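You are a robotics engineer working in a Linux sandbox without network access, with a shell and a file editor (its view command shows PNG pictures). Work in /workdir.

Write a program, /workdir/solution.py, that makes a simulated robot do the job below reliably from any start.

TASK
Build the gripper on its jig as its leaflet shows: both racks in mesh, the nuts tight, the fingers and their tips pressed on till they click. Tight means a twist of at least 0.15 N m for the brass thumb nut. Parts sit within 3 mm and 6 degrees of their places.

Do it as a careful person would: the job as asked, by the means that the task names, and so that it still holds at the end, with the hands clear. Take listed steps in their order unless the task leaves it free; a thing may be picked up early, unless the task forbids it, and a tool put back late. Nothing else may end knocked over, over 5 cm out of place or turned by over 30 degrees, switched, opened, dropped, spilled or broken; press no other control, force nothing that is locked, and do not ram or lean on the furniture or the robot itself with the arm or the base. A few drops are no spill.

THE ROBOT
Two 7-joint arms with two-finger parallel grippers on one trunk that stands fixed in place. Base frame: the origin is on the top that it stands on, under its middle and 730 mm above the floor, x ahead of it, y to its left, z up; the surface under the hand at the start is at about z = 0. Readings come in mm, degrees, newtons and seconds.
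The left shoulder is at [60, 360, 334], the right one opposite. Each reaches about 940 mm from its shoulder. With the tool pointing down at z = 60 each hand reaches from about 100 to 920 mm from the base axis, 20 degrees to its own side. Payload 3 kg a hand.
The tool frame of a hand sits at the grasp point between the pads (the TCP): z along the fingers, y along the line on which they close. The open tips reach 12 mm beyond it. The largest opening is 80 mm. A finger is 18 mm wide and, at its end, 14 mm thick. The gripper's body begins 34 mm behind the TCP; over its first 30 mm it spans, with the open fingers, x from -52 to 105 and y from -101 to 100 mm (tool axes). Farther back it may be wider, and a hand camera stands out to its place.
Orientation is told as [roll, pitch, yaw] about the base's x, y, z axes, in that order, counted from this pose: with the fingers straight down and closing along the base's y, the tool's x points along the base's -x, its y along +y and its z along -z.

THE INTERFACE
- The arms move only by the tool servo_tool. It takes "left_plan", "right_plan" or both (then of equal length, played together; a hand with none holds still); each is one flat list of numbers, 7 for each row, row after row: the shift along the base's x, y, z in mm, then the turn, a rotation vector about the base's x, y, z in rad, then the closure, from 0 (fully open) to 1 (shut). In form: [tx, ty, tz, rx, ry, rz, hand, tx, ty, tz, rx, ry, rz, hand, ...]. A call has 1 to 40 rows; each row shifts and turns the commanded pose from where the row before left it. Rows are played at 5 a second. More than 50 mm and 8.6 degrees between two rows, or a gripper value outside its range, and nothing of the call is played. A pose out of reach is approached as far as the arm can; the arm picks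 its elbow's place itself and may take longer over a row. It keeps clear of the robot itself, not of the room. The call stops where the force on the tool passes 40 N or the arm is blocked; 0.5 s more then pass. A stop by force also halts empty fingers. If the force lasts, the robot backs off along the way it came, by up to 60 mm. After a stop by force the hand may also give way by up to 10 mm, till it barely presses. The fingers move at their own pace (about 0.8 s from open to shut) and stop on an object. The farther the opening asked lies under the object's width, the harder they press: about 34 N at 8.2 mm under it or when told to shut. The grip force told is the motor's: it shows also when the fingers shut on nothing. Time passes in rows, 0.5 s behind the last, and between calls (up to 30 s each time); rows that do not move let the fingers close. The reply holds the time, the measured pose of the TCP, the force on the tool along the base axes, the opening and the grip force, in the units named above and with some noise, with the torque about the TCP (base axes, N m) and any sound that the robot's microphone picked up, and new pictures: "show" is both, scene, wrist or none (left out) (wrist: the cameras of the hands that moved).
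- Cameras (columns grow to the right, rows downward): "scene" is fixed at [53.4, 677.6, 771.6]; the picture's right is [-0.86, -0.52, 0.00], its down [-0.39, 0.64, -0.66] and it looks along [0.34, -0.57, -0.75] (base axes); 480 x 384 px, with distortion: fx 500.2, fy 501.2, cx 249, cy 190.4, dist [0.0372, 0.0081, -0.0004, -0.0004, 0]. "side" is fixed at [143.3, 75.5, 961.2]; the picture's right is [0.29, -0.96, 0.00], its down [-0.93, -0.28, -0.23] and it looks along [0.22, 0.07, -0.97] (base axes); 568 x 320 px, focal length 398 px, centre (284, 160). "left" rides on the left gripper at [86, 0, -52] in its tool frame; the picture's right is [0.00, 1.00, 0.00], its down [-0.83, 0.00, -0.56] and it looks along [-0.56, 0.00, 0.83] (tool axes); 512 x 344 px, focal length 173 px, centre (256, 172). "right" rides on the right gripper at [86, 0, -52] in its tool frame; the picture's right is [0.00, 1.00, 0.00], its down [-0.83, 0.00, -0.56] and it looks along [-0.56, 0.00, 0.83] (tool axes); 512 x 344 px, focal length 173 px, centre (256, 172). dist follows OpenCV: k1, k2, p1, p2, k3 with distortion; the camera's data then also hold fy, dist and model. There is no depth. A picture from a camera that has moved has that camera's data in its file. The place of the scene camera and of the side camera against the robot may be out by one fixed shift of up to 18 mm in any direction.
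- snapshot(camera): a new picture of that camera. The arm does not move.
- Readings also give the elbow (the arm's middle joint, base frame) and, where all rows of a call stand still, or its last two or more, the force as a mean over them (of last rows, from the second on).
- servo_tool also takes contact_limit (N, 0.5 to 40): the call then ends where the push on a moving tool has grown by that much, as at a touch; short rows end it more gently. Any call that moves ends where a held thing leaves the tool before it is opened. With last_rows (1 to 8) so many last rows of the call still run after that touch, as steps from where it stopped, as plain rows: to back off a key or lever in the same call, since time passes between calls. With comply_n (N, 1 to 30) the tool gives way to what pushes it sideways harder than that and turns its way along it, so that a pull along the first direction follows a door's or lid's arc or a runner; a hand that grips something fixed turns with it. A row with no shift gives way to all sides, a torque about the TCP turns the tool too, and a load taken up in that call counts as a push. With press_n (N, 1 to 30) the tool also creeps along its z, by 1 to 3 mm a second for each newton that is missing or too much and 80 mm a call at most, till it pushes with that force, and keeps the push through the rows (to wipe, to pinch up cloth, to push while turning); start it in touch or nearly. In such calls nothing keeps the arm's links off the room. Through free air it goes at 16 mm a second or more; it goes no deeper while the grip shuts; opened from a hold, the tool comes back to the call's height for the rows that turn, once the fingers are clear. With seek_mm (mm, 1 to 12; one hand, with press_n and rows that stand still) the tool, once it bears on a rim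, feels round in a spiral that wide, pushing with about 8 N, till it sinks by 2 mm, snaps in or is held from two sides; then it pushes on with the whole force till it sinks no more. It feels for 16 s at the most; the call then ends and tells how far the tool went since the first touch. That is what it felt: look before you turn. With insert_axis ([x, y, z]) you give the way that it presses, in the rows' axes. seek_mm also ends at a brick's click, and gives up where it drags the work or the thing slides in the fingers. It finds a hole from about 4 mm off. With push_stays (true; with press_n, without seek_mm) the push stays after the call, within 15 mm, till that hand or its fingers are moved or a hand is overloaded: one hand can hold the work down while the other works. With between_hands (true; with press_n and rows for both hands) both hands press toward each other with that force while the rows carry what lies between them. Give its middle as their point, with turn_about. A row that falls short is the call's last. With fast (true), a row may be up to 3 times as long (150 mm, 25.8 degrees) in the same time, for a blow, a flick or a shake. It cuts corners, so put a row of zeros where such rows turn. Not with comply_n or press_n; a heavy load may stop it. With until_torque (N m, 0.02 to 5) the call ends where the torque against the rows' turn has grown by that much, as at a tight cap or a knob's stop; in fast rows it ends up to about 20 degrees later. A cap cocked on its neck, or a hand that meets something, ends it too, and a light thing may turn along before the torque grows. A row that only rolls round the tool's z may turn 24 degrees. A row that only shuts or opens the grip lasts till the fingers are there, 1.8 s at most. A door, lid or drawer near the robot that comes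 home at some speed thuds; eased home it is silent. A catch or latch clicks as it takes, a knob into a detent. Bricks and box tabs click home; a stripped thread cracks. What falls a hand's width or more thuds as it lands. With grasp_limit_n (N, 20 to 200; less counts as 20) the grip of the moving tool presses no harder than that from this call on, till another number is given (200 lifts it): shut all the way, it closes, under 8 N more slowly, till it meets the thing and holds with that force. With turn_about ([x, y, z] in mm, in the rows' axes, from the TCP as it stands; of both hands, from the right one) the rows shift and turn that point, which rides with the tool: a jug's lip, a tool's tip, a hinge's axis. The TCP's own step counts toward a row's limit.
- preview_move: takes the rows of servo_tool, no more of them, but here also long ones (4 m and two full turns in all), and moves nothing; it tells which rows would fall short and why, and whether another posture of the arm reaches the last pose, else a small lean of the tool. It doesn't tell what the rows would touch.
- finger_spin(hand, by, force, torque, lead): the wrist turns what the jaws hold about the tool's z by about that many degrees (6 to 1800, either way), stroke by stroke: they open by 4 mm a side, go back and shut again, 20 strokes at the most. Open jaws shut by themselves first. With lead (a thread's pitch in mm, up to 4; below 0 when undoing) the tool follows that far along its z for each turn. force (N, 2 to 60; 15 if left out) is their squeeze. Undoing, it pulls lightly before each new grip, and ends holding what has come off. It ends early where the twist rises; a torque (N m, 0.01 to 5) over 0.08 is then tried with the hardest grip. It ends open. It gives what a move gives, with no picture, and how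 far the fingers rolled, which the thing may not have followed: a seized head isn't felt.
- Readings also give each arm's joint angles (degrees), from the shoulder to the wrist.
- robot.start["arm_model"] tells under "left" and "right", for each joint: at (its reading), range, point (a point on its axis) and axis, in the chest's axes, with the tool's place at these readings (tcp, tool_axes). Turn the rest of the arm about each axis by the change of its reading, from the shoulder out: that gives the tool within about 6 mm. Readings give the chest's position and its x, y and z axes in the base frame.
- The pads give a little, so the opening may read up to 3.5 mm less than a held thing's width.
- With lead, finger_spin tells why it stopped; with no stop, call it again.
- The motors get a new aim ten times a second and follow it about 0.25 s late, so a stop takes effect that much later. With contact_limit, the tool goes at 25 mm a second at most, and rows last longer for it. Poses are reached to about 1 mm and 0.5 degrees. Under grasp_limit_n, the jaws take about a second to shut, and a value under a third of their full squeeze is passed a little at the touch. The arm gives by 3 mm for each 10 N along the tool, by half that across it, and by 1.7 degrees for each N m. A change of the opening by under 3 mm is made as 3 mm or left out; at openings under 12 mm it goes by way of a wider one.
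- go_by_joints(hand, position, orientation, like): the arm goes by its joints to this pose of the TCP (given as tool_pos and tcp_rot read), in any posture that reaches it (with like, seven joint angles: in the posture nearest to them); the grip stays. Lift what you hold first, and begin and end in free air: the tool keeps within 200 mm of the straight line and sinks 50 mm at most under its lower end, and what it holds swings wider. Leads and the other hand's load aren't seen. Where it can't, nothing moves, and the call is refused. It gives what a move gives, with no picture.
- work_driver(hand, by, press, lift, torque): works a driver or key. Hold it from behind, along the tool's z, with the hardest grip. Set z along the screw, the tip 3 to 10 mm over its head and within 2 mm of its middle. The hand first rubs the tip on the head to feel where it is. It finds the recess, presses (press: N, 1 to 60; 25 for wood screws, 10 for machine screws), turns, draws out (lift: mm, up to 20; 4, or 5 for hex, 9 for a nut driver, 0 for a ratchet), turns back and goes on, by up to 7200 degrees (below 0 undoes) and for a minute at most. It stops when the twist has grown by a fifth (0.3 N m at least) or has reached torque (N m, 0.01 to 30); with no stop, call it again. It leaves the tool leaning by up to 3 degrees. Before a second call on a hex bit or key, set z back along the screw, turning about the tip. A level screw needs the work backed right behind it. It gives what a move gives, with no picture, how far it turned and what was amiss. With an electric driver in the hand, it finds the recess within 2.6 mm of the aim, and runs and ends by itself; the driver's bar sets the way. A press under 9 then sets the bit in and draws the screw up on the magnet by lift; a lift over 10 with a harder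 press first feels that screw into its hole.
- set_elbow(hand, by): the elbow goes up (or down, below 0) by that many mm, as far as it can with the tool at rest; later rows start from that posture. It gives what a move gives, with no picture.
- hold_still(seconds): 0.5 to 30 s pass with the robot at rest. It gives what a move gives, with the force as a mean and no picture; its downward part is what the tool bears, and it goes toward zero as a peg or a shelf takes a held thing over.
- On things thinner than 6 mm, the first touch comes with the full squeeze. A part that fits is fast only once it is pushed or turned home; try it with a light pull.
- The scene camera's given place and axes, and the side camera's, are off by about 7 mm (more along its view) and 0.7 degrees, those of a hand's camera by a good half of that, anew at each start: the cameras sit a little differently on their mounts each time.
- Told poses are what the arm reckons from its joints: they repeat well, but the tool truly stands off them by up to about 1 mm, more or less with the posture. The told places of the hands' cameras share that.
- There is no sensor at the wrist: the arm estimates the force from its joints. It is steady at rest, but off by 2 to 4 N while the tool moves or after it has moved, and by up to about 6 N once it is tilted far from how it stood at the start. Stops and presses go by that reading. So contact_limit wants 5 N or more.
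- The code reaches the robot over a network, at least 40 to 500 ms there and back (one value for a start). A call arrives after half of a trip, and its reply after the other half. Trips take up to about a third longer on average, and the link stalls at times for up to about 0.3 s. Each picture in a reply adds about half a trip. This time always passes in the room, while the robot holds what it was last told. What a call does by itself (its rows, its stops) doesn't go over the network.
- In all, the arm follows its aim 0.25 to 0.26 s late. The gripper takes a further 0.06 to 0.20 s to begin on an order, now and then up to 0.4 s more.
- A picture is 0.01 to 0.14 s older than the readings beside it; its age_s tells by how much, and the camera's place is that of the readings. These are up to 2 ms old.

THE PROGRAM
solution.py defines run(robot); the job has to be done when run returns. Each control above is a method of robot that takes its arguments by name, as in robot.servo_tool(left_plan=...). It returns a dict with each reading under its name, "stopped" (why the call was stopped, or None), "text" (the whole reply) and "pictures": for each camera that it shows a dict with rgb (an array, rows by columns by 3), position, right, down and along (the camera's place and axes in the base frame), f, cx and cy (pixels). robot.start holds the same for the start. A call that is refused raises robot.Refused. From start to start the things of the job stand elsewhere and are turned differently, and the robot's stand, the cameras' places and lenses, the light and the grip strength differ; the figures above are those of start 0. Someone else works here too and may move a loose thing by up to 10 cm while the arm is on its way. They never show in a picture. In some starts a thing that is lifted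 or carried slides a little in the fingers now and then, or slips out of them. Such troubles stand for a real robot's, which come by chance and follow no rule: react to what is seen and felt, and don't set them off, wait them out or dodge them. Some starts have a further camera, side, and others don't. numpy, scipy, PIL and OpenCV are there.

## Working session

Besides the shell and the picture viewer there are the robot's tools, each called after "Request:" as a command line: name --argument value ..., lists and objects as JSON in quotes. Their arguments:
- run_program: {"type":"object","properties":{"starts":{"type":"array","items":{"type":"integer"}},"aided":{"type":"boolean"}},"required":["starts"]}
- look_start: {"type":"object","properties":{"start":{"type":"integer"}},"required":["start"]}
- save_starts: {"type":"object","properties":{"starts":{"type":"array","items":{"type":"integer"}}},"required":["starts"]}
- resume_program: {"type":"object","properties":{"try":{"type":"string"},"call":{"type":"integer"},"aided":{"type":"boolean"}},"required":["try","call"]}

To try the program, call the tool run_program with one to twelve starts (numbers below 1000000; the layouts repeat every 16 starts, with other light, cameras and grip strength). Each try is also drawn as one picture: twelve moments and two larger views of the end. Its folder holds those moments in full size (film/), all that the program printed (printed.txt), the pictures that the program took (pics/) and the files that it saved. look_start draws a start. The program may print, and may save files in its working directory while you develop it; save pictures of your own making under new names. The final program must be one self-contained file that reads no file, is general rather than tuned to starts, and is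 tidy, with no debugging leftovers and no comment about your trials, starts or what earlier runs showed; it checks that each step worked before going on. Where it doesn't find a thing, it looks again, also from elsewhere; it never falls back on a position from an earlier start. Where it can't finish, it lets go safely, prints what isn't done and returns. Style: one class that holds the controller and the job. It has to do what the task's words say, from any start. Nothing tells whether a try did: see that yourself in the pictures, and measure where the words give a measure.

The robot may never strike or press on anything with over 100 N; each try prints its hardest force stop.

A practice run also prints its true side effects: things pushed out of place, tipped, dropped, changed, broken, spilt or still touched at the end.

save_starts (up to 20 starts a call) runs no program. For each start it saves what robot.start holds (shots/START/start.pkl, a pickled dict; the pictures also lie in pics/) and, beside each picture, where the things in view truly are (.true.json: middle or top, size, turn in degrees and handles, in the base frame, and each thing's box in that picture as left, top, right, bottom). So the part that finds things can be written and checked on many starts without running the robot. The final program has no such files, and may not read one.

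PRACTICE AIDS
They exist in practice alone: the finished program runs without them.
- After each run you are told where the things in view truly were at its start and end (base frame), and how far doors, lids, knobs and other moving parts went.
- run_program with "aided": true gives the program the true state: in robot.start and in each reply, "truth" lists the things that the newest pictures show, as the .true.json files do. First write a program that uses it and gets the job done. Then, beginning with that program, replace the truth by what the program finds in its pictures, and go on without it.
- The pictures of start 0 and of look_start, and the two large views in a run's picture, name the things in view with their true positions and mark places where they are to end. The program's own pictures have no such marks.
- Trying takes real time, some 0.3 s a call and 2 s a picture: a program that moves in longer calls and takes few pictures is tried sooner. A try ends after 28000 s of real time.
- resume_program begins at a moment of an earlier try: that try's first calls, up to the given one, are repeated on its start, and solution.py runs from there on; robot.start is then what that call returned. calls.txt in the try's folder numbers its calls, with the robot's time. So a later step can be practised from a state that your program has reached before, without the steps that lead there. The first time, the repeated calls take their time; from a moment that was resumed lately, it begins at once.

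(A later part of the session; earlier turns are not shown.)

```bash
cd /workdir; python3 -c "
import numpy, scipy, cv2, PIL
print(numpy.__version__, scipy.__version__, cv2.__version__, PIL.__version__)
import sys,os
for p in sys.path:
    if os.path.isdir(p) and 'site' in p: print(p, os.listdir(p))
"; which gcc g++ cc clang; lscpu | head -20
python3 - <<'E'
import json,glob,pickle
for s in range(16):
    d=pickle.load(open(f'/workdir/shots/{s}/start.pkl','rb'))
    print('== start',s,d['left_tool_pos'],d['right_tool_pos'],d['chest position'],d['chest axes'][0], {c:([round(x) for x in p['position']],p['rgb'].shape,p['f']) for c,p in d['pictures'].items()})
    seen={}
    for f in sorted(glob.glob(f'/workdir/shots/{s}/pics/*.true.json')):
        for t in json.load(open(f))['things']:
            seen[(t['name'],tuple(t['centre']))]=t
    for k in sorted(seen):
        t=seen[k]; print('   ',t['name'],t['centre'],t['size'],t['yaw'],t['tilt'],t['foot_top_z'],{a:b for a,b in t.items() if a not in('name','centre','size','yaw','tilt','foot_top_z','box')})
E
```

```text
2.3.5 1.16.1 4.12.0 12.3.0
== start 0 [447.6, 476.2, 320.3] [637.4, 52.7, 284.1] [0.2, 0.1, 334.0] [1.0, -0.0002, 0.0] {'scene': ([53, 678, 772], (384, 480, 3), 500.2), 'right': ([551, 53, 336], (344, 512, 3), 172.7), 'left': ([362, 476, 372], (344, 512, 3), 172.7), 'side': ([143, 76, 961], (320, 568, 3), 398.1)}
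    brass pinion [270.0, 248.0, 12.0] [23.0, 23.0, 24.0] -47.0 0 [0.0, 24.0] {}
    brass thumb nut [314.0, -14.0, 8.0] [20.0, 20.0, 16.0] 165.0 0 [0.0, 16.0] {}
    brass thumb nut [362.0, -5.0, 8.0] [20.0, 20.0, 16.0] 179.0 0 [0.0, 16.0] {}
    gear motor [509.0, 129.0, 32.0] [25.0, 25.0, 63.0] 24.0 0 [0.0, 63.0] {}
    gripper finger [297.0, 68.0, 6.0] [19.0, 32.0, 62.0] 14.0 103 [-10.0, 22.0] {}
    gripper finger [399.0, 55.0, 6.0] [19.0, 32.0, 62.0] -86.0 103 [-10.0, 22.0] {}
    gripper leaflet [646.0, 175.0, 133.0] [420.0, 193.0, 265.0] -90.0 0 [0.0, 265.0] {}
    idler wheel [487.0, -230.0, 6.0] [44.0, 44.0, 12.0] -90.0 0 [0.0, 12.0] {}
    motor housing [273.0, 350.0, 18.0] [48.0, 82.0, 35.0] -82.0 0 [0.0, 35.0] {}
    rack guide [162.0, 117.0, 7.0] [116.0, 82.0, 14.0] -133.0 0 [0.0, 14.0] {}
    rubber fingertip [300.0, 161.0, 8.0] [15.0, 25.0, 22.0] -19.0 90 [0.0, 15.0] {}
    rubber fingertip [370.0, -58.0, 8.0] [15.0, 25.0, 22.0] -63.0 90 [0.0, 15.0] {}
    slotted cover [482.0, 5.0, 15.0] [116.0, 82.0, 6.0] -90.0 0 [12.0, 18.0] {}
    toothed rack [373.0, 314.0, 16.0] [56.0, 11.0, 32.0] -1.0 0 [0.0, 32.0] {}
    toothed rack [516.0, 220.0, 16.0] [56.0, 11.0, 32.0] -78.0 0 [0.0, 32.0] {}
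== start 1 [480.2, 333.8, 376.4] [576.1, -71.0, 308.6] [0.1, 0.0, 333.8] [1.0, -0.0002, 0.0] {'scene': ([316, 721, 766], (384, 480, 3), 438.4), 'right': ([490, -71, 361], (344, 512, 3), 172.7), 'left': ([393, 333, 428], (344, 512, 3), 172.7), 'side': ([-39, 76, 968], (320, 568, 3), 321.6)}
    brass pinion [503.0, 58.0, 12.0] [23.0, 23.0, 24.0] -168.0 0 [0.0, 24.0] {}
    brass thumb nut [171.0, 14.0, 8.0] [20.0, 20.0, 16.0] 180.0 0 [0.0, 16.0] {}
    brass thumb nut [222.0, 389.0, 8.0] [20.0, 20.0, 16.0] 88.0 0 [0.0, 16.0] {}
    gear motor [503.0, 241.0, 32.0] [25.0, 25.0, 63.0] 110.0 0 [0.0, 63.0] {}
    gripper finger [171.0, -56.0, 6.0] [19.0, 32.0, 62.0] 1.0 103 [-10.0, 22.0] {}
    gripper finger [264.0, 2.0, 6.0] [19.0, 32.0, 62.0] 31.0 103 [-10.0, 22.0] {}
    gripper leaflet [642.0, 118.0, 133.0] [420.0, 193.0, 265.0] -92.0 0 [0.0, 265.0] {}
    idler wheel [487.0, -280.0, 6.0] [44.0, 44.0, 12.0] -90.0 0 [0.0, 12.0] {}
    motor bridge [367.0, -265.0, 5.0] [26.0, 110.0, 10.0] -90.0 0 [0.0, 10.0] {}
    motor housing [275.0, 130.0, 18.0] [48.0, 82.0, 35.0] -159.0 0 [0.0, 35.0] {}
    rack guide [301.0, 281.0, 7.0] [116.0, 82.0, 14.0] -103.0 0 [0.0, 14.0] {}
    rubber fingertip [114.0, 88.0, 8.0] [15.0, 25.0, 22.0] 132.0 90 [0.0, 15.0] {}
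    rubber fingertip [180.0, 134.0, 8.0] [15.0, 25.0, 22.0] -145.0 90 [0.0, 15.0] {}
    slotted cover [482.0, -45.0, 15.0] [116.0, 82.0, 6.0] -90.0 0 [12.0, 18.0] {}
    toothed rack [133.0, 195.0, 16.0] [56.0, 11.0, 32.0] -145.0 0 [0.0, 32.0] {}
    toothed rack [226.0, -133.0, 16.0] [56.0, 11.0, 32.0] -17.0 0 [0.0, 32.0] {}
== start 2 [463.0, 314.8, 296.7] [635.8, -182.8, 302.5] [0.0, -0.1, 333.9] [1.0, 0.0, 0.0] {'scene': ([328, -631, 663], (384, 480, 3), 439.4), 'right': ([550, -182, 355], (344, 512, 3), 172.7), 'left': ([377, 315, 348], (344, 512, 3), 172.7), 'side': ([5, -22, 972], (320, 568, 3), 370.8)}
    brass pinion [505.0, 211.0, 12.0] [23.0, 23.0, 24.0] -128.0 0 [0.0, 24.0] {}
    brass thumb nut [213.0, 183.0, 8.0] [20.0, 20.0, 16.0] -170.0 0 [0.0, 16.0] {}
    brass thumb nut [503.0, 90.0, 8.0] [20.0, 20.0, 16.0] -33.0 0 [0.0, 16.0] {}
    can motor [507.0, -410.0, 20.0] [26.0, 26.0, 39.0] -90.0 0 [0.0, 39.0] {}
    gear motor [258.0, 208.0, 32.0] [25.0, 25.0, 63.0] 55.0 0 [0.0, 63.0] {}
    gripper finger [165.0, -53.0, 6.0] [19.0, 32.0, 62.0] -96.0 103 [-10.0, 22.0] {}
    gripper finger [313.0, -109.0, 6.0] [19.0, 32.0, 62.0] 163.0 103 [-10.0, 22.0] {}
    gripper leaflet [644.0, 87.0, 133.0] [420.0, 193.0, 265.0] -91.0 0 [0.0, 265.0] {}
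    idler wheel [487.0, -330.0, 6.0] [44.0, 44.0, 12.0] -90.0 0 [0.0, 12.0] {}
    motor housing [499.0, 365.0, 18.0] [48.0, 82.0, 35.0] -75.0 0 [0.0, 35.0] {}
    rack guide [369.0, 242.0, 7.0] [116.0, 82.0, 14.0] 59.0 0 [0.0, 14.0] {}
    rubber fingertip [158.0, 20.0, 8.0] [15.0, 25.0, 22.0] 129.0 90 [0.0, 15.0] {}
    rubber fingertip [291.0, 69.0, 8.0] [15.0, 25.0, 22.0] -120.0 90 [0.0, 15.0] {}
    slotted cover [482.0, -95.0, 15.0] [116.0, 82.0, 6.0] -90.0 0 [12.0, 18.0] {}
    toothed rack [230.0, 28.0, 16.0] [56.0, 11.0, 32.0] 166.0 0 [0.0, 32.0] {}
    toothed rack [380.0, -231.0, 16.0] [56.0, 11.0, 32.0] -114.0 0 [0.0, 32.0] {}
== start 3 [497.7, 445.2, 341.8] [533.1, -56.4, 349.0] [0.0, -0.1, 334.0] [1.0, 0.0, 0.0] {'scene': ([73, 713, 776], (384, 480, 3), 411.6), 'right': ([446, -57, 402], (344, 512, 3), 172.7), 'left': ([411, 446, 394], (344, 512, 3), 172.7), 'side': ([77, 61, 1021], (320, 568, 3), 384.4)}
    brass pinion [474.0, 188.0, 12.0] [23.0, 23.0, 24.0] -123.0 0 [0.0, 24.0] {}
    brass thumb nut [376.0, 308.0, 8.0] [20.0, 20.0, 16.0] -80.0 0 [0.0, 16.0] {}
    brass thumb nut [433.0, -182.0, 8.0] [20.0, 20.0, 16.0] 68.0 0 [0.0, 16.0] {}
    gear motor [441.0, 263.0, 32.0] [25.0, 25.0, 63.0] 42.0 0 [0.0, 63.0] {}
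    gripper finger [323.0, -96.0, 6.0] [19.0, 32.0, 62.0] 53.0 103 [-10.0, 22.0] {}
    gripper finger [328.0, 60.0, 6.0] [19.0, 32.0, 62.0] -67.0 103 [-10.0, 22.0] {}
    gripper leaflet [646.0, 125.0, 133.0] [420.0, 193.0, 265.0] -90.0 0 [0.0, 265.0] {}
    idler wheel [487.0, -280.0, 6.0] [44.0, 44.0, 12.0] -90.0 0 [0.0, 12.0] {}
    motor bridge [367.0, -265.0, 5.0] [26.0, 110.0, 10.0] -90.0 0 [0.0, 10.0] {}
    motor housing [464.0, 335.0, 18.0] [48.0, 82.0, 35.0] 68.0 0 [0.0, 35.0] {}
    rack guide [224.0, 318.0, 7.0] [116.0, 82.0, 14.0] -157.0 0 [0.0, 14.0] {}
    rubber fingertip [232.0, -37.0, 8.0] [15.0, 25.0, 22.0] -83.0 90 [0.0, 15.0] {}
    rubber fingertip [235.0, 118.0, 8.0] [15.0, 25.0, 22.0] 90.0 90 [0.0, 15.0] {}
    slotted cover [482.0, -45.0, 15.0] [116.0, 82.0, 6.0] -90.0 0 [12.0, 18.0] {}
    toothed rack [209.0, 50.0, 16.0] [56.0, 11.0, 32.0] -41.0 0 [0.0, 32.0] {}
    toothed rack [241.0, -143.0, 16.0] [56.0, 11.0, 32.0] 152.0 0 [0.0, 32.0] {}
== start 4 [497.8, 335.3, 275.4] [509.7, -94.5, 321.0] [0.0, 0.1, 334.0] [1.0, -0.0002, 0.0] {'scene': ([119, 588, 779], (384, 480, 3), 523.4), 'right': ([423, -94, 374], (344, 512, 3), 172.7), 'left': ([412, 336, 327], (344, 512, 3), 172.7), 'side': ([-106, 21, 1272], (320, 568, 3), 439.6)}
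    brass pinion [309.0, 244.0, 12.0] [23.0, 23.0, 24.0] 149.0 0 [0.0, 24.0] {}
    brass thumb nut [206.0, -162.0, 8.0] [20.0, 20.0, 16.0] 157.0 0 [0.0, 16.0] {}
    brass thumb nut [434.0, -182.0, 8.0] [20.0, 20.0, 16.0] 24.0 0 [0.0, 16.0] {}
    gear motor [386.0, 220.0, 32.0] [25.0, 25.0, 63.0] 108.0 0 [0.0, 63.0] {}
    gripper finger [181.0, 11.0, 6.0] [19.0, 32.0, 62.0] -139.0 103 [-10.0, 22.0] {}
    gripper finger [226.0, 133.0, 6.0] [19.0, 32.0, 62.0] -145.0 103 [-10.0, 22.0] {}
    gripper leaflet [596.0, 75.0, 133.0] [420.0, 193.0, 265.0] -90.0 0 [0.0, 265.0] {}
    idler wheel [437.0, -330.0, 6.0] [44.0, 44.0, 12.0] -90.0 0 [0.0, 12.0] {}
    motor bridge [317.0, -315.0, 5.0] [26.0, 110.0, 10.0] -90.0 0 [0.0, 10.0] {}
    motor housing [237.0, 236.0, 18.0] [48.0, 82.0, 35.0] -170.0 0 [0.0, 35.0] {}
    rack guide [109.0, 181.0, 7.0] [116.0, 82.0, 14.0] -76.0 0 [0.0, 14.0] {}
    rubber fingertip [217.0, -53.0, 8.0] [15.0, 25.0, 22.0] 142.0 90 [0.0, 15.0] {}
    rubber fingertip [352.0, -182.0, 8.0] [15.0, 25.0, 22.0] -32.0 90 [0.0, 15.0] {}
    slotted cover [432.0, -95.0, 15.0] [116.0, 82.0, 6.0] -90.0 0 [12.0, 18.0] {}
    toothed rack [331.0, 337.0, 16.0] [56.0, 11.0, 32.0] 176.0 0 [0.0, 32.0] {}
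    toothed rack [442.0, 178.0, 16.0] [56.0, 11.0, 32.0] 70.0 0 [0.0, 32.0] {}
== start 5 [387.6, 423.2, 384.5] [557.0, -55.6, 305.9] [-0.0, -0.1, 333.9] [1.0, 0.0, 0.0] {'scene': ([406, -602, 672], (384, 480, 3), 461.8), 'right': ([471, -55, 359], (344, 512, 3), 172.7), 'left': ([302, 424, 436], (344, 512, 3), 172.7), 'side': ([-68, 51, 1040], (320, 568, 3), 401.7)}
    brass pinion [95.0, 48.0, 12.0] [23.0, 23.0, 24.0] -18.0 0 [0.0, 24.0] {}
    brass thumb nut [225.0, -8.0, 8.0] [20.0, 20.0, 16.0] 53.0 0 [0.0, 16.0] {}
    brass thumb nut [397.0, 358.0, 8.0] [20.0, 20.0, 16.0] -144.0 0 [0.0, 16.0] {}
    gear motor [361.0, 255.0, 32.0] [25.0, 25.0, 63.0] 136.0 0 [0.0, 63.0] {}
    gripper finger [309.0, -189.0, 6.0] [19.0, 32.0, 62.0] -15.0 103 [-10.0, 22.0] {}
    gripper finger [394.0, -119.0, 6.0] [19.0, 32.0, 62.0] -91.0 103 [-10.0, 22.0] {}
    gripper leaflet [646.0, 125.0, 133.0] [420.0, 193.0, 265.0] -90.0 0 [0.0, 265.0] {}
    idler wheel [487.0, -280.0, 6.0] [44.0, 44.0, 12.0] -90.0 0 [0.0, 12.0] {}
    motor bridge [367.0, -265.0, 5.0] [26.0, 110.0, 10.0] -90.0 0 [0.0, 10.0] {}
    motor housing [502.0, 408.0, 18.0] [48.0, 82.0, 35.0] 63.0 0 [0.0, 35.0] {}
    rack guide [221.0, 247.0, 7.0] [116.0, 82.0, 14.0] 162.0 0 [0.0, 14.0] {}
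    rubber fingertip [205.0, 49.0, 8.0] [15.0, 25.0, 22.0] -129.0 90 [0.0, 15.0] {}
    rubber fingertip [301.0, 86.0, 8.0] [15.0, 25.0, 22.0] 153.0 90 [0.0, 15.0] {}
    slotted cover [482.0, -45.0, 15.0] [116.0, 82.0, 6.0] -90.0 0 [12.0, 18.0] {}
    toothed rack [90.0, -22.0, 16.0] [56.0, 11.0, 32.0] -174.0 0 [0.0, 32.0] {}
    toothed rack [484.0, 164.0, 16.0] [56.0, 11.0, 32.0] 33.0 0 [0.0, 32.0] {}
== start 6 [472.6, 317.2, 335.6] [637.7, -212.9, 363.2] [-0.0, -0.1, 334.1] [1.0, 0.0, 0.0] {'scene': ([305, -644, 770], (384, 480, 3), 523.4), 'right': ([551, -214, 416], (344, 512, 3), 172.7), 'left': ([386, 317, 387], (344, 512, 3), 172.7), 'side': ([-34, 732, 824], (320, 568, 3), 439.6)}
    brass pinion [284.0, 160.0, 12.0] [23.0, 23.0, 24.0] 88.0 0 [0.0, 24.0] {}
    brass thumb nut [230.0, -113.0, 8.0] [20.0, 20.0, 16.0] 32.0 0 [0.0, 16.0] {}
    brass thumb nut [290.0, 42.0, 8.0] [20.0, 20.0, 16.0] -117.0 0 [0.0, 16.0] {}
    can motor [507.0, -360.0, 20.0] [26.0, 26.0, 39.0] -90.0 0 [0.0, 39.0] {}
    gear motor [141.0, 240.0, 32.0] [25.0, 25.0, 63.0] 67.0 0 [0.0, 63.0] {}
    gripper finger [141.0, 93.0, 6.0] [19.0, 32.0, 62.0] 47.0 103 [-10.0, 22.0] {}
    gripper finger [467.0, 168.0, 9.0] [19.0, 32.0, 62.0] 133.0 93 [-2.0, 20.0] {}
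    gripper leaflet [643.0, 144.0, 133.0] [420.0, 193.0, 265.0] -90.0 0 [0.0, 265.0] {}
    idler wheel [487.0, -280.0, 6.0] [44.0, 44.0, 12.0] -90.0 0 [0.0, 12.0] {}
    motor housing [378.0, 382.0, 18.0] [48.0, 82.0, 35.0] -101.0 0 [0.0, 35.0] {}
    rack guide [365.0, 265.0, 7.0] [116.0, 82.0, 14.0] 37.0 0 [0.0, 14.0] {}
    rubber fingertip [246.0, -67.0, 8.0] [15.0, 25.0, 22.0] 121.0 90 [0.0, 15.0] {}
    rubber fingertip [493.0, -181.0, 8.0] [15.0, 25.0, 22.0] -124.0 90 [0.0, 15.0] {}
    slotted cover [388.0, -80.0, 3.0] [116.0, 82.0, 6.0] -76.0 0 [0.0, 6.0] {}
    toothed rack [210.0, 313.0, 16.0] [56.0, 11.0, 32.0] -169.0 0 [0.0, 32.0] {}
    toothed rack [393.0, 32.0, 16.0] [56.0, 11.0, 32.0] 138.0 0 [0.0, 32.0] {}
== start 7 [416.8, 535.2, 385.4] [580.6, 37.2, 284.9] [0.0, -0.0, 334.1] [1.0, -0.0002, 0.0] {'scene': ([-75, -378, 762], (384, 480, 3), 396.3), 'right': ([494, 37, 337], (344, 512, 3), 172.7), 'left': ([330, 535, 438], (344, 512, 3), 172.7), 'side': ([-62, -108, 1336], (320, 568, 3), 439.6)}
    brass pinion [136.0, 222.0, 12.0] [23.0, 23.0, 24.0] -44.0 0 [0.0, 24.0] {}
    brass thumb nut [365.0, 389.0, 8.0] [20.0, 20.0, 16.0] 31.0 0 [0.0, 16.0] {}
    brass thumb nut [452.0, 116.0, 8.0] [20.0, 20.0, 16.0] 21.0 0 [0.0, 16.0] {}
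    gear motor [458.0, 302.0, 32.0] [25.0, 25.0, 63.0] -159.0 0 [0.0, 63.0] {}
    gripper finger [199.0, 231.0, 6.0] [19.0, 32.0, 62.0] -177.0 103 [-10.0, 22.0] {}
    gripper finger [349.0, 70.0, 6.0] [19.0, 32.0, 62.0] 67.0 103 [-10.0, 22.0] {}
    gripper leaflet [596.0, 175.0, 133.0] [420.0, 193.0, 265.0] -90.0 0 [0.0, 265.0] {}
    idler wheel [437.0, -230.0, 6.0] [44.0, 44.0, 12.0] -90.0 0 [0.0, 12.0] {}
    motor housing [444.0, 392.0, 18.0] [48.0, 82.0, 35.0] -14.0 0 [0.0, 35.0] {}
    rack guide [148.0, 37.0, 7.0] [116.0, 82.0, 14.0] 71.0 0 [0.0, 14.0] {}
    rubber fingertip [106.0, 160.0, 8.0] [15.0, 25.0, 22.0] 9.0 90 [0.0, 15.0] {}
    rubber fingertip [331.0, 318.0, 8.0] [15.0, 25.0, 22.0] -172.0 90 [0.0, 15.0] {}
    slotted cover [432.0, 5.0, 15.0] [116.0, 82.0, 6.0] -90.0 0 [12.0, 18.0] {}
    toothed rack [168.0, -112.0, 16.0] [56.0, 11.0, 32.0] -153.0 0 [0.0, 32.0] {}
    toothed rack [265.0, 407.0, 16.0] [56.0, 11.0, 32.0] 158.0 0 [0.0, 32.0] {}
== start 8 [441.4, 266.7, 316.4] [564.9, -58.8, 326.4] [0.0, 0.4, 334.3] [1.0, 0.0, 0.0] {'scene': ([-133, -291, 862], (384, 480, 3), 394.9), 'right': ([478, -58, 379], (344, 512, 3), 172.7), 'left': ([356, 268, 368], (344, 512, 3), 172.7), 'side': ([71, -88, 1381], (320, 568, 3), 439.6)}
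    brass pinion [197.0, 284.0, 12.0] [23.0, 23.0, 24.0] -131.0 0 [0.0, 24.0] {}
    brass thumb nut [135.0, 44.0, 8.0] [20.0, 20.0, 16.0] 136.0 0 [0.0, 16.0] {}
    brass thumb nut [505.0, 120.0, 8.0] [20.0, 20.0, 16.0] -95.0 0 [0.0, 16.0] {}
    gear motor [393.0, -42.0, 32.0] [25.0, 25.0, 63.0] 19.0 0 [0.0, 63.0] {}
    gripper finger [310.0, -4.0, 6.0] [19.0, 32.0, 62.0] 7.0 103 [-10.0, 22.0] {}
    gripper finger [425.0, -159.0, 6.0] [19.0, 32.0, 62.0] -73.0 103 [-10.0, 22.0] {}
    gripper leaflet [638.0, 139.0, 133.0] [420.0, 193.0, 265.0] -91.0 0 [0.0, 265.0] {}
    idler wheel [487.0, -280.0, 6.0] [44.0, 44.0, 12.0] -90.0 0 [0.0, 12.0] {}
    motor bridge [367.0, -265.0, 5.0] [26.0, 110.0, 10.0] -90.0 0 [0.0, 10.0] {}
    motor housing [461.0, 331.0, 18.0] [48.0, 82.0, 35.0] 77.0 0 [0.0, 35.0] {}
    rack guide [343.0, 311.0, 7.0] [116.0, 82.0, 14.0] -101.0 0 [0.0, 14.0] {}
    rubber fingertip [124.0, -95.0, 8.0] [15.0, 25.0, 22.0] 67.0 90 [0.0, 15.0] {}
    rubber fingertip [403.0, 24.0, 8.0] [15.0, 25.0, 22.0] 172.0 90 [0.0, 15.0] {}
    slotted cover [482.0, -45.0, 15.0] [116.0, 82.0, 6.0] -90.0 0 [12.0, 18.0] {}
    toothed rack [298.0, 425.0, 16.0] [56.0, 11.0, 32.0] -49.0 0 [0.0, 32.0] {}
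    toothed rack [316.0, 151.0, 16.0] [56.0, 11.0, 32.0] -39.0 0 [0.0, 32.0] {}
== start 9 [425.4, 521.9, 372.8] [484.7, 20.3, 357.0] [0.0, 0.0, 334.0] [1.0, 0.0, 0.0] {'scene': ([82, 992, 645], (384, 480, 3), 399.6), 'right': ([399, 21, 410], (344, 512, 3), 172.7), 'left': ([340, 522, 425], (344, 512, 3), 172.7), 'side': ([80, 104, 973], (320, 568, 3), 355.4)}
    brass pinion [511.0, 322.0, 12.0] [23.0, 23.0, 24.0] 20.0 0 [0.0, 24.0] {}
    brass thumb nut [212.0, 309.0, 8.0] [20.0, 20.0, 16.0] -53.0 0 [0.0, 16.0] {}
    brass thumb nut [230.0, 351.0, 8.0] [20.0, 20.0, 16.0] -165.0 0 [0.0, 16.0] {}
    can motor [507.0, -160.0, 20.0] [26.0, 26.0, 39.0] -90.0 0 [0.0, 39.0] {}
    gear motor [300.0, 270.0, 32.0] [25.0, 25.0, 63.0] 98.0 0 [0.0, 63.0] {}
    gripper finger [266.0, 511.0, 6.0] [19.0, 32.0, 62.0] 71.0 103 [-10.0, 22.0] {}
    gripper finger [303.0, 410.0, 6.0] [19.0, 32.0, 62.0] 73.0 103 [-10.0, 22.0] {}
    idler wheel [487.0, -80.0, 6.0] [44.0, 44.0, 12.0] -90.0 0 [0.0, 12.0] {}
    motor bridge [367.0, -65.0, 5.0] [26.0, 110.0, 10.0] -90.0 0 [0.0, 10.0] {}
    motor housing [447.0, 582.0, 18.0] [48.0, 82.0, 35.0] -2.0 0 [0.0, 35.0] {}
    rack guide [131.0, 489.0, 7.0] [116.0, 82.0, 14.0] 114.0 0 [0.0, 14.0] {}
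    rubber fingertip [354.0, 489.0, 8.0] [15.0, 25.0, 22.0] 100.0 90 [0.0, 15.0] {}
    rubber fingertip [418.0, 213.0, 8.0] [15.0, 25.0, 22.0] 25.0 90 [0.0, 15.0] {}
    slotted cover [409.0, 111.0, 3.0] [116.0, 82.0, 6.0] -67.0 0 [0.0, 6.0] {}
    toothed rack [239.0, 130.0, 16.0] [56.0, 11.0, 32.0] -154.0 0 [0.0, 32.0] {}
    toothed rack [451.0, 452.0, 16.0] [56.0, 11.0, 32.0] -153.0 0 [0.0, 32.0] {}
== start 10 [509.3, 270.4, 349.4] [638.9, -124.7, 339.1] [-0.1, -0.1, 334.1] [1.0, 0.0, 0.0] {'scene': ([603, -538, 688], (384, 480, 3), 434.3), 'right': ([552, -125, 392], (344, 512, 3), 172.7), 'left': ([422, 270, 401], (344, 512, 3), 172.7), 'side': ([-10, -61, 1004], (320, 568, 3), 392.0)}
    brass pinion [362.0, -176.0, 12.0] [23.0, 23.0, 24.0] 147.0 0 [0.0, 24.0] {}
    brass thumb nut [162.0, 212.0, 8.0] [20.0, 20.0, 16.0] 26.0 0 [0.0, 16.0] {}
    brass thumb nut [311.0, 354.0, 8.0] [20.0, 20.0, 16.0] 123.0 0 [0.0, 16.0] {}
    can motor [507.0, -360.0, 20.0] [26.0, 26.0, 39.0] -90.0 0 [0.0, 39.0] {}
    gear motor [176.0, 268.0, 32.0] [25.0, 25.0, 63.0] 98.0 0 [0.0, 63.0] {}
    gripper finger [112.0, 129.0, 6.0] [19.0, 32.0, 62.0] -79.0 103 [-10.0, 22.0] {}
    gripper finger [426.0, -191.0, 6.0] [19.0, 32.0, 62.0] 66.0 103 [-10.0, 22.0] {}
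    gripper leaflet [644.0, 147.0, 133.0] [420.0, 193.0, 265.0] -91.0 0 [0.0, 265.0] {}
    idler wheel [487.0, -280.0, 6.0] [44.0, 44.0, 12.0] -90.0 0 [0.0, 12.0] {}
    motor housing [426.0, 300.0, 18.0] [48.0, 82.0, 35.0] -152.0 0 [0.0, 35.0] {}
    rack guide [274.0, 186.0, 7.0] [116.0, 82.0, 14.0] -174.0 0 [0.0, 14.0] {}
    rubber fingertip [215.0, 60.0, 8.0] [15.0, 25.0, 22.0] -10.0 90 [0.0, 15.0] {}
    rubber fingertip [261.0, -48.0, 8.0] [15.0, 25.0, 22.0] 86.0 90 [0.0, 15.0] {}
    slotted cover [400.0, -47.0, 3.0] [116.0, 82.0, 6.0] -88.0 0 [0.0, 6.0] {}
    toothed rack [276.0, 86.0, 16.0] [56.0, 11.0, 32.0] -85.0 0 [0.0, 32.0] {}
    toothed rack [400.0, 420.0, 16.0] [56.0, 11.0, 32.0] 60.0 0 [0.0, 32.0] {}
== start 11 [532.8, 248.1, 340.4] [517.7, -221.6, 363.9] [0.1, 0.0, 334.0] [1.0, 0.0, 0.0] {'scene': ([196, 676, 856], (384, 480, 3), 523.4), 'right': ([431, -221, 417], (344, 512, 3), 172.7), 'left': ([446, 249, 392], (344, 512, 3), 172.7), 'side': ([55, -110, 1046], (320, 568, 3), 327.6)}
    brass pinion [441.0, 87.0, 12.0] [23.0, 23.0, 24.0] -172.0 0 [0.0, 24.0] {}
    brass thumb nut [192.0, 59.0, 8.0] [20.0, 20.0, 16.0] 123.0 0 [0.0, 16.0] {}
    brass thumb nut [231.0, 148.0, 8.0] [20.0, 20.0, 16.0] 39.0 0 [0.0, 16.0] {}
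    can motor [457.0, -410.0, 20.0] [26.0, 26.0, 39.0] -90.0 0 [0.0, 39.0] {}
    gear motor [240.0, 85.0, 32.0] [25.0, 25.0, 63.0] -13.0 0 [0.0, 63.0] {}
    gripper finger [63.0, -97.0, 6.0] [19.0, 32.0, 62.0] -121.0 103 [-10.0, 22.0] {}
    gripper finger [89.0, 132.0, 6.0] [19.0, 32.0, 62.0] -56.0 103 [-10.0, 22.0] {}
    gripper leaflet [589.0, 85.0, 133.0] [420.0, 193.0, 265.0] -89.0 0 [0.0, 265.0] {}
    idler wheel [437.0, -330.0, 6.0] [44.0, 44.0, 12.0] -90.0 0 [0.0, 12.0] {}
    motor housing [445.0, 362.0, 18.0] [48.0, 82.0, 35.0] 97.0 0 [0.0, 35.0] {}
    rack guide [333.0, 239.0, 7.0] [116.0, 82.0, 14.0] -113.0 0 [0.0, 14.0] {}
    rubber fingertip [310.0, -36.0, 8.0] [15.0, 25.0, 22.0] -38.0 90 [0.0, 15.0] {}
    rubber fingertip [361.0, -123.0, 8.0] [15.0, 25.0, 22.0] -108.0 90 [0.0, 15.0] {}
    slotted cover [432.0, -95.0, 15.0] [116.0, 82.0, 6.0] -90.0 0 [12.0, 18.0] {}
    toothed rack [148.0, -119.0, 16.0] [56.0, 11.0, 32.0] 114.0 0 [0.0, 32.0] {}
    toothed rack [167.0, 226.0, 16.0] [56.0, 11.0, 32.0] 165.0 0 [0.0, 32.0] {}
== start 12 [491.9, 440.2, 323.5] [484.5, -28.2, 362.6] [0.0, 0.0, 334.0] [1.0, 0.0, 0.0] {'scene': ([-155, -359, 861], (384, 480, 3), 422.6), 'right': ([398, -28, 415], (344, 512, 3), 172.7), 'left': ([406, 441, 375], (344, 512, 3), 172.7), 'side': ([-227, 152, 1366], (320, 568, 3), 439.6)}
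    brass pinion [197.0, 18.0, 12.0] [23.0, 23.0, 24.0] -159.0 0 [0.0, 24.0] {}
    brass thumb nut [195.0, -94.0, 8.0] [20.0, 20.0, 16.0] 1.0 0 [0.0, 16.0] {}
    brass thumb nut [447.0, 154.0, 8.0] [20.0, 20.0, 16.0] -29.0 0 [0.0, 16.0] {}
    gear motor [284.0, 163.0, 32.0] [25.0, 25.0, 63.0] 157.0 0 [0.0, 63.0] {}
    gripper finger [104.0, -90.0, 6.0] [19.0, 32.0, 62.0] -172.0 103 [-10.0, 22.0] {}
    gripper finger [155.0, 90.0, 6.0] [19.0, 32.0, 62.0] -112.0 103 [-10.0, 22.0] {}
    gripper leaflet [590.0, 62.0, 133.0] [420.0, 193.0, 265.0] -90.0 0 [0.0, 265.0] {}
    motor housing [419.0, 350.0, 18.0] [48.0, 82.0, 35.0] -52.0 0 [0.0, 35.0] {}
    rack guide [252.0, 268.0, 7.0] [116.0, 82.0, 14.0] 163.0 0 [0.0, 14.0] {}
    rubber fingertip [134.0, 170.0, 8.0] [15.0, 25.0, 22.0] -72.0 90 [0.0, 15.0] {}
    rubber fingertip [250.0, 40.0, 8.0] [15.0, 25.0, 22.0] -174.0 90 [0.0, 15.0] {}
    slotted cover [433.0, -132.0, 15.0] [116.0, 82.0, 6.0] -90.0 0 [12.0, 18.0] {}
    toothed rack [288.0, -9.0, 16.0] [56.0, 11.0, 32.0] -163.0 0 [0.0, 32.0] {}
    toothed rack [439.0, 84.0, 16.0] [56.0, 11.0, 32.0] 108.0 0 [0.0, 32.0] {}
== start 13 [416.4, 526.9, 363.5] [515.1, 96.2, 290.7] [-0.1, -0.0, 334.1] [1.0, -0.0002, 0.0] {'scene': ([-47, -405, 678], (384, 480, 3), 467.8), 'right': ([429, 97, 344], (344, 512, 3), 172.7), 'left': ([331, 528, 416], (344, 512, 3), 172.7), 'side': ([-105, 58, 1332], (320, 568, 3), 439.6)}
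    brass pinion [194.0, 234.0, 12.0] [23.0, 23.0, 24.0] 133.0 0 [0.0, 24.0] {}
    brass thumb nut [216.0, 47.0, 8.0] [20.0, 20.0, 16.0] -12.0 0 [0.0, 16.0] {}
    brass thumb nut [490.0, 185.0, 8.0] [20.0, 20.0, 16.0] 95.0 0 [0.0, 16.0] {}
    gear motor [568.0, 496.0, 32.0] [25.0, 25.0, 63.0] -167.0 0 [0.0, 63.0] {}
    gripper finger [293.0, 161.0, 6.0] [19.0, 32.0, 62.0] -28.0 103 [-10.0, 22.0] {}
    gripper finger [306.0, -35.0, 6.0] [19.0, 32.0, 62.0] -101.0 103 [-10.0, 22.0] {}
    gripper leaflet [646.0, 225.0, 133.0] [420.0, 193.0, 265.0] -90.0 0 [0.0, 265.0] {}
    idler wheel [487.0, -180.0, 6.0] [44.0, 44.0, 12.0] -90.0 0 [0.0, 12.0] {}
    motor bridge [367.0, -165.0, 5.0] [26.0, 110.0, 10.0] -90.0 0 [0.0, 10.0] {}
    motor housing [486.0, 458.0, 18.0] [48.0, 82.0, 35.0] 73.0 0 [0.0, 35.0] {}
    rack guide [287.0, 336.0, 7.0] [116.0, 82.0, 14.0] 31.0 0 [0.0, 14.0] {}
    rubber fingertip [136.0, 65.0, 8.0] [15.0, 25.0, 22.0] 58.0 90 [0.0, 15.0] {}
    rubber fingertip [288.0, 240.0, 8.0] [15.0, 25.0, 22.0] 14.0 90 [0.0, 15.0] {}
    slotted cover [402.0, 33.0, 3.0] [116.0, 82.0, 6.0] -72.0 0 [0.0, 6.0] {}
    toothed rack [210.0, 113.0, 16.0] [56.0, 11.0, 32.0] 68.0 0 [0.0, 32.0] {}
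    toothed rack [452.0, 354.0, 16.0] [56.0, 11.0, 32.0] 95.0 0 [0.0, 32.0] {}
== start 14 [520.7, 424.1, 280.4] [552.3, -48.1, 287.7] [-0.1, 0.1, 333.9] [1.0, 0.0, 0.0] {'scene': ([81, 800, 759], (384, 480, 3), 503.8), 'right': ([466, -48, 340], (344, 512, 3), 172.7), 'left': ([434, 425, 332], (344, 512, 3), 172.7), 'side': ([64, -21, 1014], (320, 568, 3), 371.0)}
    brass pinion [341.0, 261.0, 12.0] [23.0, 23.0, 24.0] -5.0 0 [0.0, 24.0] {}
    brass thumb nut [315.0, 116.0, 8.0] [20.0, 20.0, 16.0] 5.0 0 [0.0, 16.0] {}
    brass thumb nut [365.0, 347.0, 8.0] [20.0, 20.0, 16.0] 53.0 0 [0.0, 16.0] {}
    gear motor [489.0, 117.0, 32.0] [25.0, 25.0, 63.0] 174.0 0 [0.0, 63.0] {}
    gripper finger [124.0, 59.0, 6.0] [19.0, 32.0, 62.0] -104.0 103 [-10.0, 22.0] {}
    gripper finger [286.0, -17.0, 6.0] [19.0, 32.0, 62.0] -57.0 103 [-10.0, 22.0] {}
    gripper leaflet [646.0, 125.0, 133.0] [420.0, 193.0, 265.0] -90.0 0 [0.0, 265.0] {}
    idler wheel [487.0, -280.0, 6.0] [44.0, 44.0, 12.0] -90.0 0 [0.0, 12.0] {}
    motor bridge [367.0, -265.0, 5.0] [26.0, 110.0, 10.0] -90.0 0 [0.0, 10.0] {}
    motor housing [467.0, 249.0, 18.0] [48.0, 82.0, 35.0] -113.0 0 [0.0, 35.0] {}
    rack guide [202.0, 278.0, 7.0] [116.0, 82.0, 14.0] -152.0 0 [0.0, 14.0] {}
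    rubber fingertip [187.0, 114.0, 8.0] [15.0, 25.0, 22.0] 138.0 90 [0.0, 15.0] {}
    rubber fingertip [293.0, 59.0, 8.0] [15.0, 25.0, 22.0] -18.0 90 [0.0, 15.0] {}
    slotted cover [482.0, -45.0, 15.0] [116.0, 82.0, 6.0] -90.0 0 [12.0, 18.0] {}
    toothed rack [309.0, 420.0, 16.0] [56.0, 11.0, 32.0] 93.0 0 [0.0, 32.0] {}
    toothed rack [375.0, -3.0, 16.0] [56.0, 11.0, 32.0] 13.0 0 [0.0, 32.0] {}
== start 15 [421.7, 354.2, 347.4] [558.1, 43.0, 298.4] [0.1, -0.1, 334.1] [1.0, -0.0002, 0.0] {'scene': ([-295, -291, 664], (384, 480, 3), 511.9), 'right': ([471, 42, 351], (344, 512, 3), 172.7), 'left': ([335, 355, 399], (344, 512, 3), 172.7), 'side': ([-68, 151, 1010], (320, 568, 3), 346.7)}
    brass pinion [268.0, 243.0, 12.0] [23.0, 23.0, 24.0] -4.0 0 [0.0, 24.0] {}
    brass thumb nut [427.0, 280.0, 8.0] [20.0, 20.0, 16.0] 136.0 0 [0.0, 16.0] {}
    brass thumb nut [512.0, 141.0, 8.0] [20.0, 20.0, 16.0] 163.0 0 [0.0, 16.0] {}
    gear motor [257.0, 70.0, 32.0] [25.0, 25.0, 63.0] -174.0 0 [0.0, 63.0] {}
    gripper finger [242.0, 127.0, 6.0] [19.0, 32.0, 62.0] 161.0 103 [-10.0, 22.0] {}
    gripper finger [361.0, 21.0, 6.0] [19.0, 32.0, 62.0] 107.0 103 [-10.0, 22.0] {}
    gripper leaflet [646.0, 175.0, 133.0] [420.0, 193.0, 265.0] -90.0 0 [0.0, 265.0] {}
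    idler wheel [487.0, -230.0, 6.0] [44.0, 44.0, 12.0] -90.0 0 [0.0, 12.0] {}
    motor bridge [367.0, -215.0, 5.0] [26.0, 110.0, 10.0] -90.0 0 [0.0, 10.0] {}
    motor housing [475.0, 407.0, 18.0] [48.0, 82.0, 35.0] 135.0 0 [0.0, 35.0] {}
    rack guide [310.0, 421.0, 7.0] [116.0, 82.0, 14.0] 64.0 0 [0.0, 14.0] {}
    rubber fingertip [147.0, 0.0, 8.0] [15.0, 25.0, 22.0] 103.0 90 [0.0, 15.0] {}
    rubber fingertip [241.0, -16.0, 8.0] [15.0, 25.0, 22.0] -19.0 90 [0.0, 15.0] {}
    slotted cover [482.0, 5.0, 15.0] [116.0, 82.0, 6.0] -90.0 0 [12.0, 18.0] {}
    toothed rack [271.0, 194.0, 16.0] [56.0, 11.0, 32.0] 152.0 0 [0.0, 32.0] {}
    toothed rack [347.0, 315.0, 16.0] [56.0, 11.0, 32.0] -8.0 0 [0.0, 32.0] {}which: no gcc in (/usr/local/sbin:/usr/local/bin:/usr/sbin:/usr/bin:/sbin:/bin)
which: no g++ in (/usr/local/sbin:/usr/local/bin:/usr/sbin:/usr/bin:/sbin:/bin)
which: no cc in (/usr/local/sbin:/usr/local/bin:/usr/sbin:/usr/bin:/sbin:/bin)
which: no clang in (/usr/local/sbin:/usr/local/bin:/usr/sbin:/usr/bin:/sbin:/bin)
bash: lscpu: command not found
```

```bash
cd /workdir; mkdir -p v; python3 - <<'E'
import cv2, numpy as np
for k in range(2):
    ims=[cv2.imread(f'shots/{s}/pics/000_scene.png') for s in range(k*8,k*8+8)]
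    for i,im in enumerate(ims): cv2.putText(im,str(k*8+i),(5,25),0,0.9,(0,255,255),2)
    cv2.imwrite(f'v/scene{k}.png',np.vstack([np.hstack(ims[:4]),np.hstack(ims[4:])]))
im=cv2.imread('shots/0/pics/000_scene.png'); cv2.imwrite('v/a.png',cv2.resize(im,None,fx=3,fy=3,interpolation=cv2.INTER_CUBIC))
E
```

```text
(no output)
```

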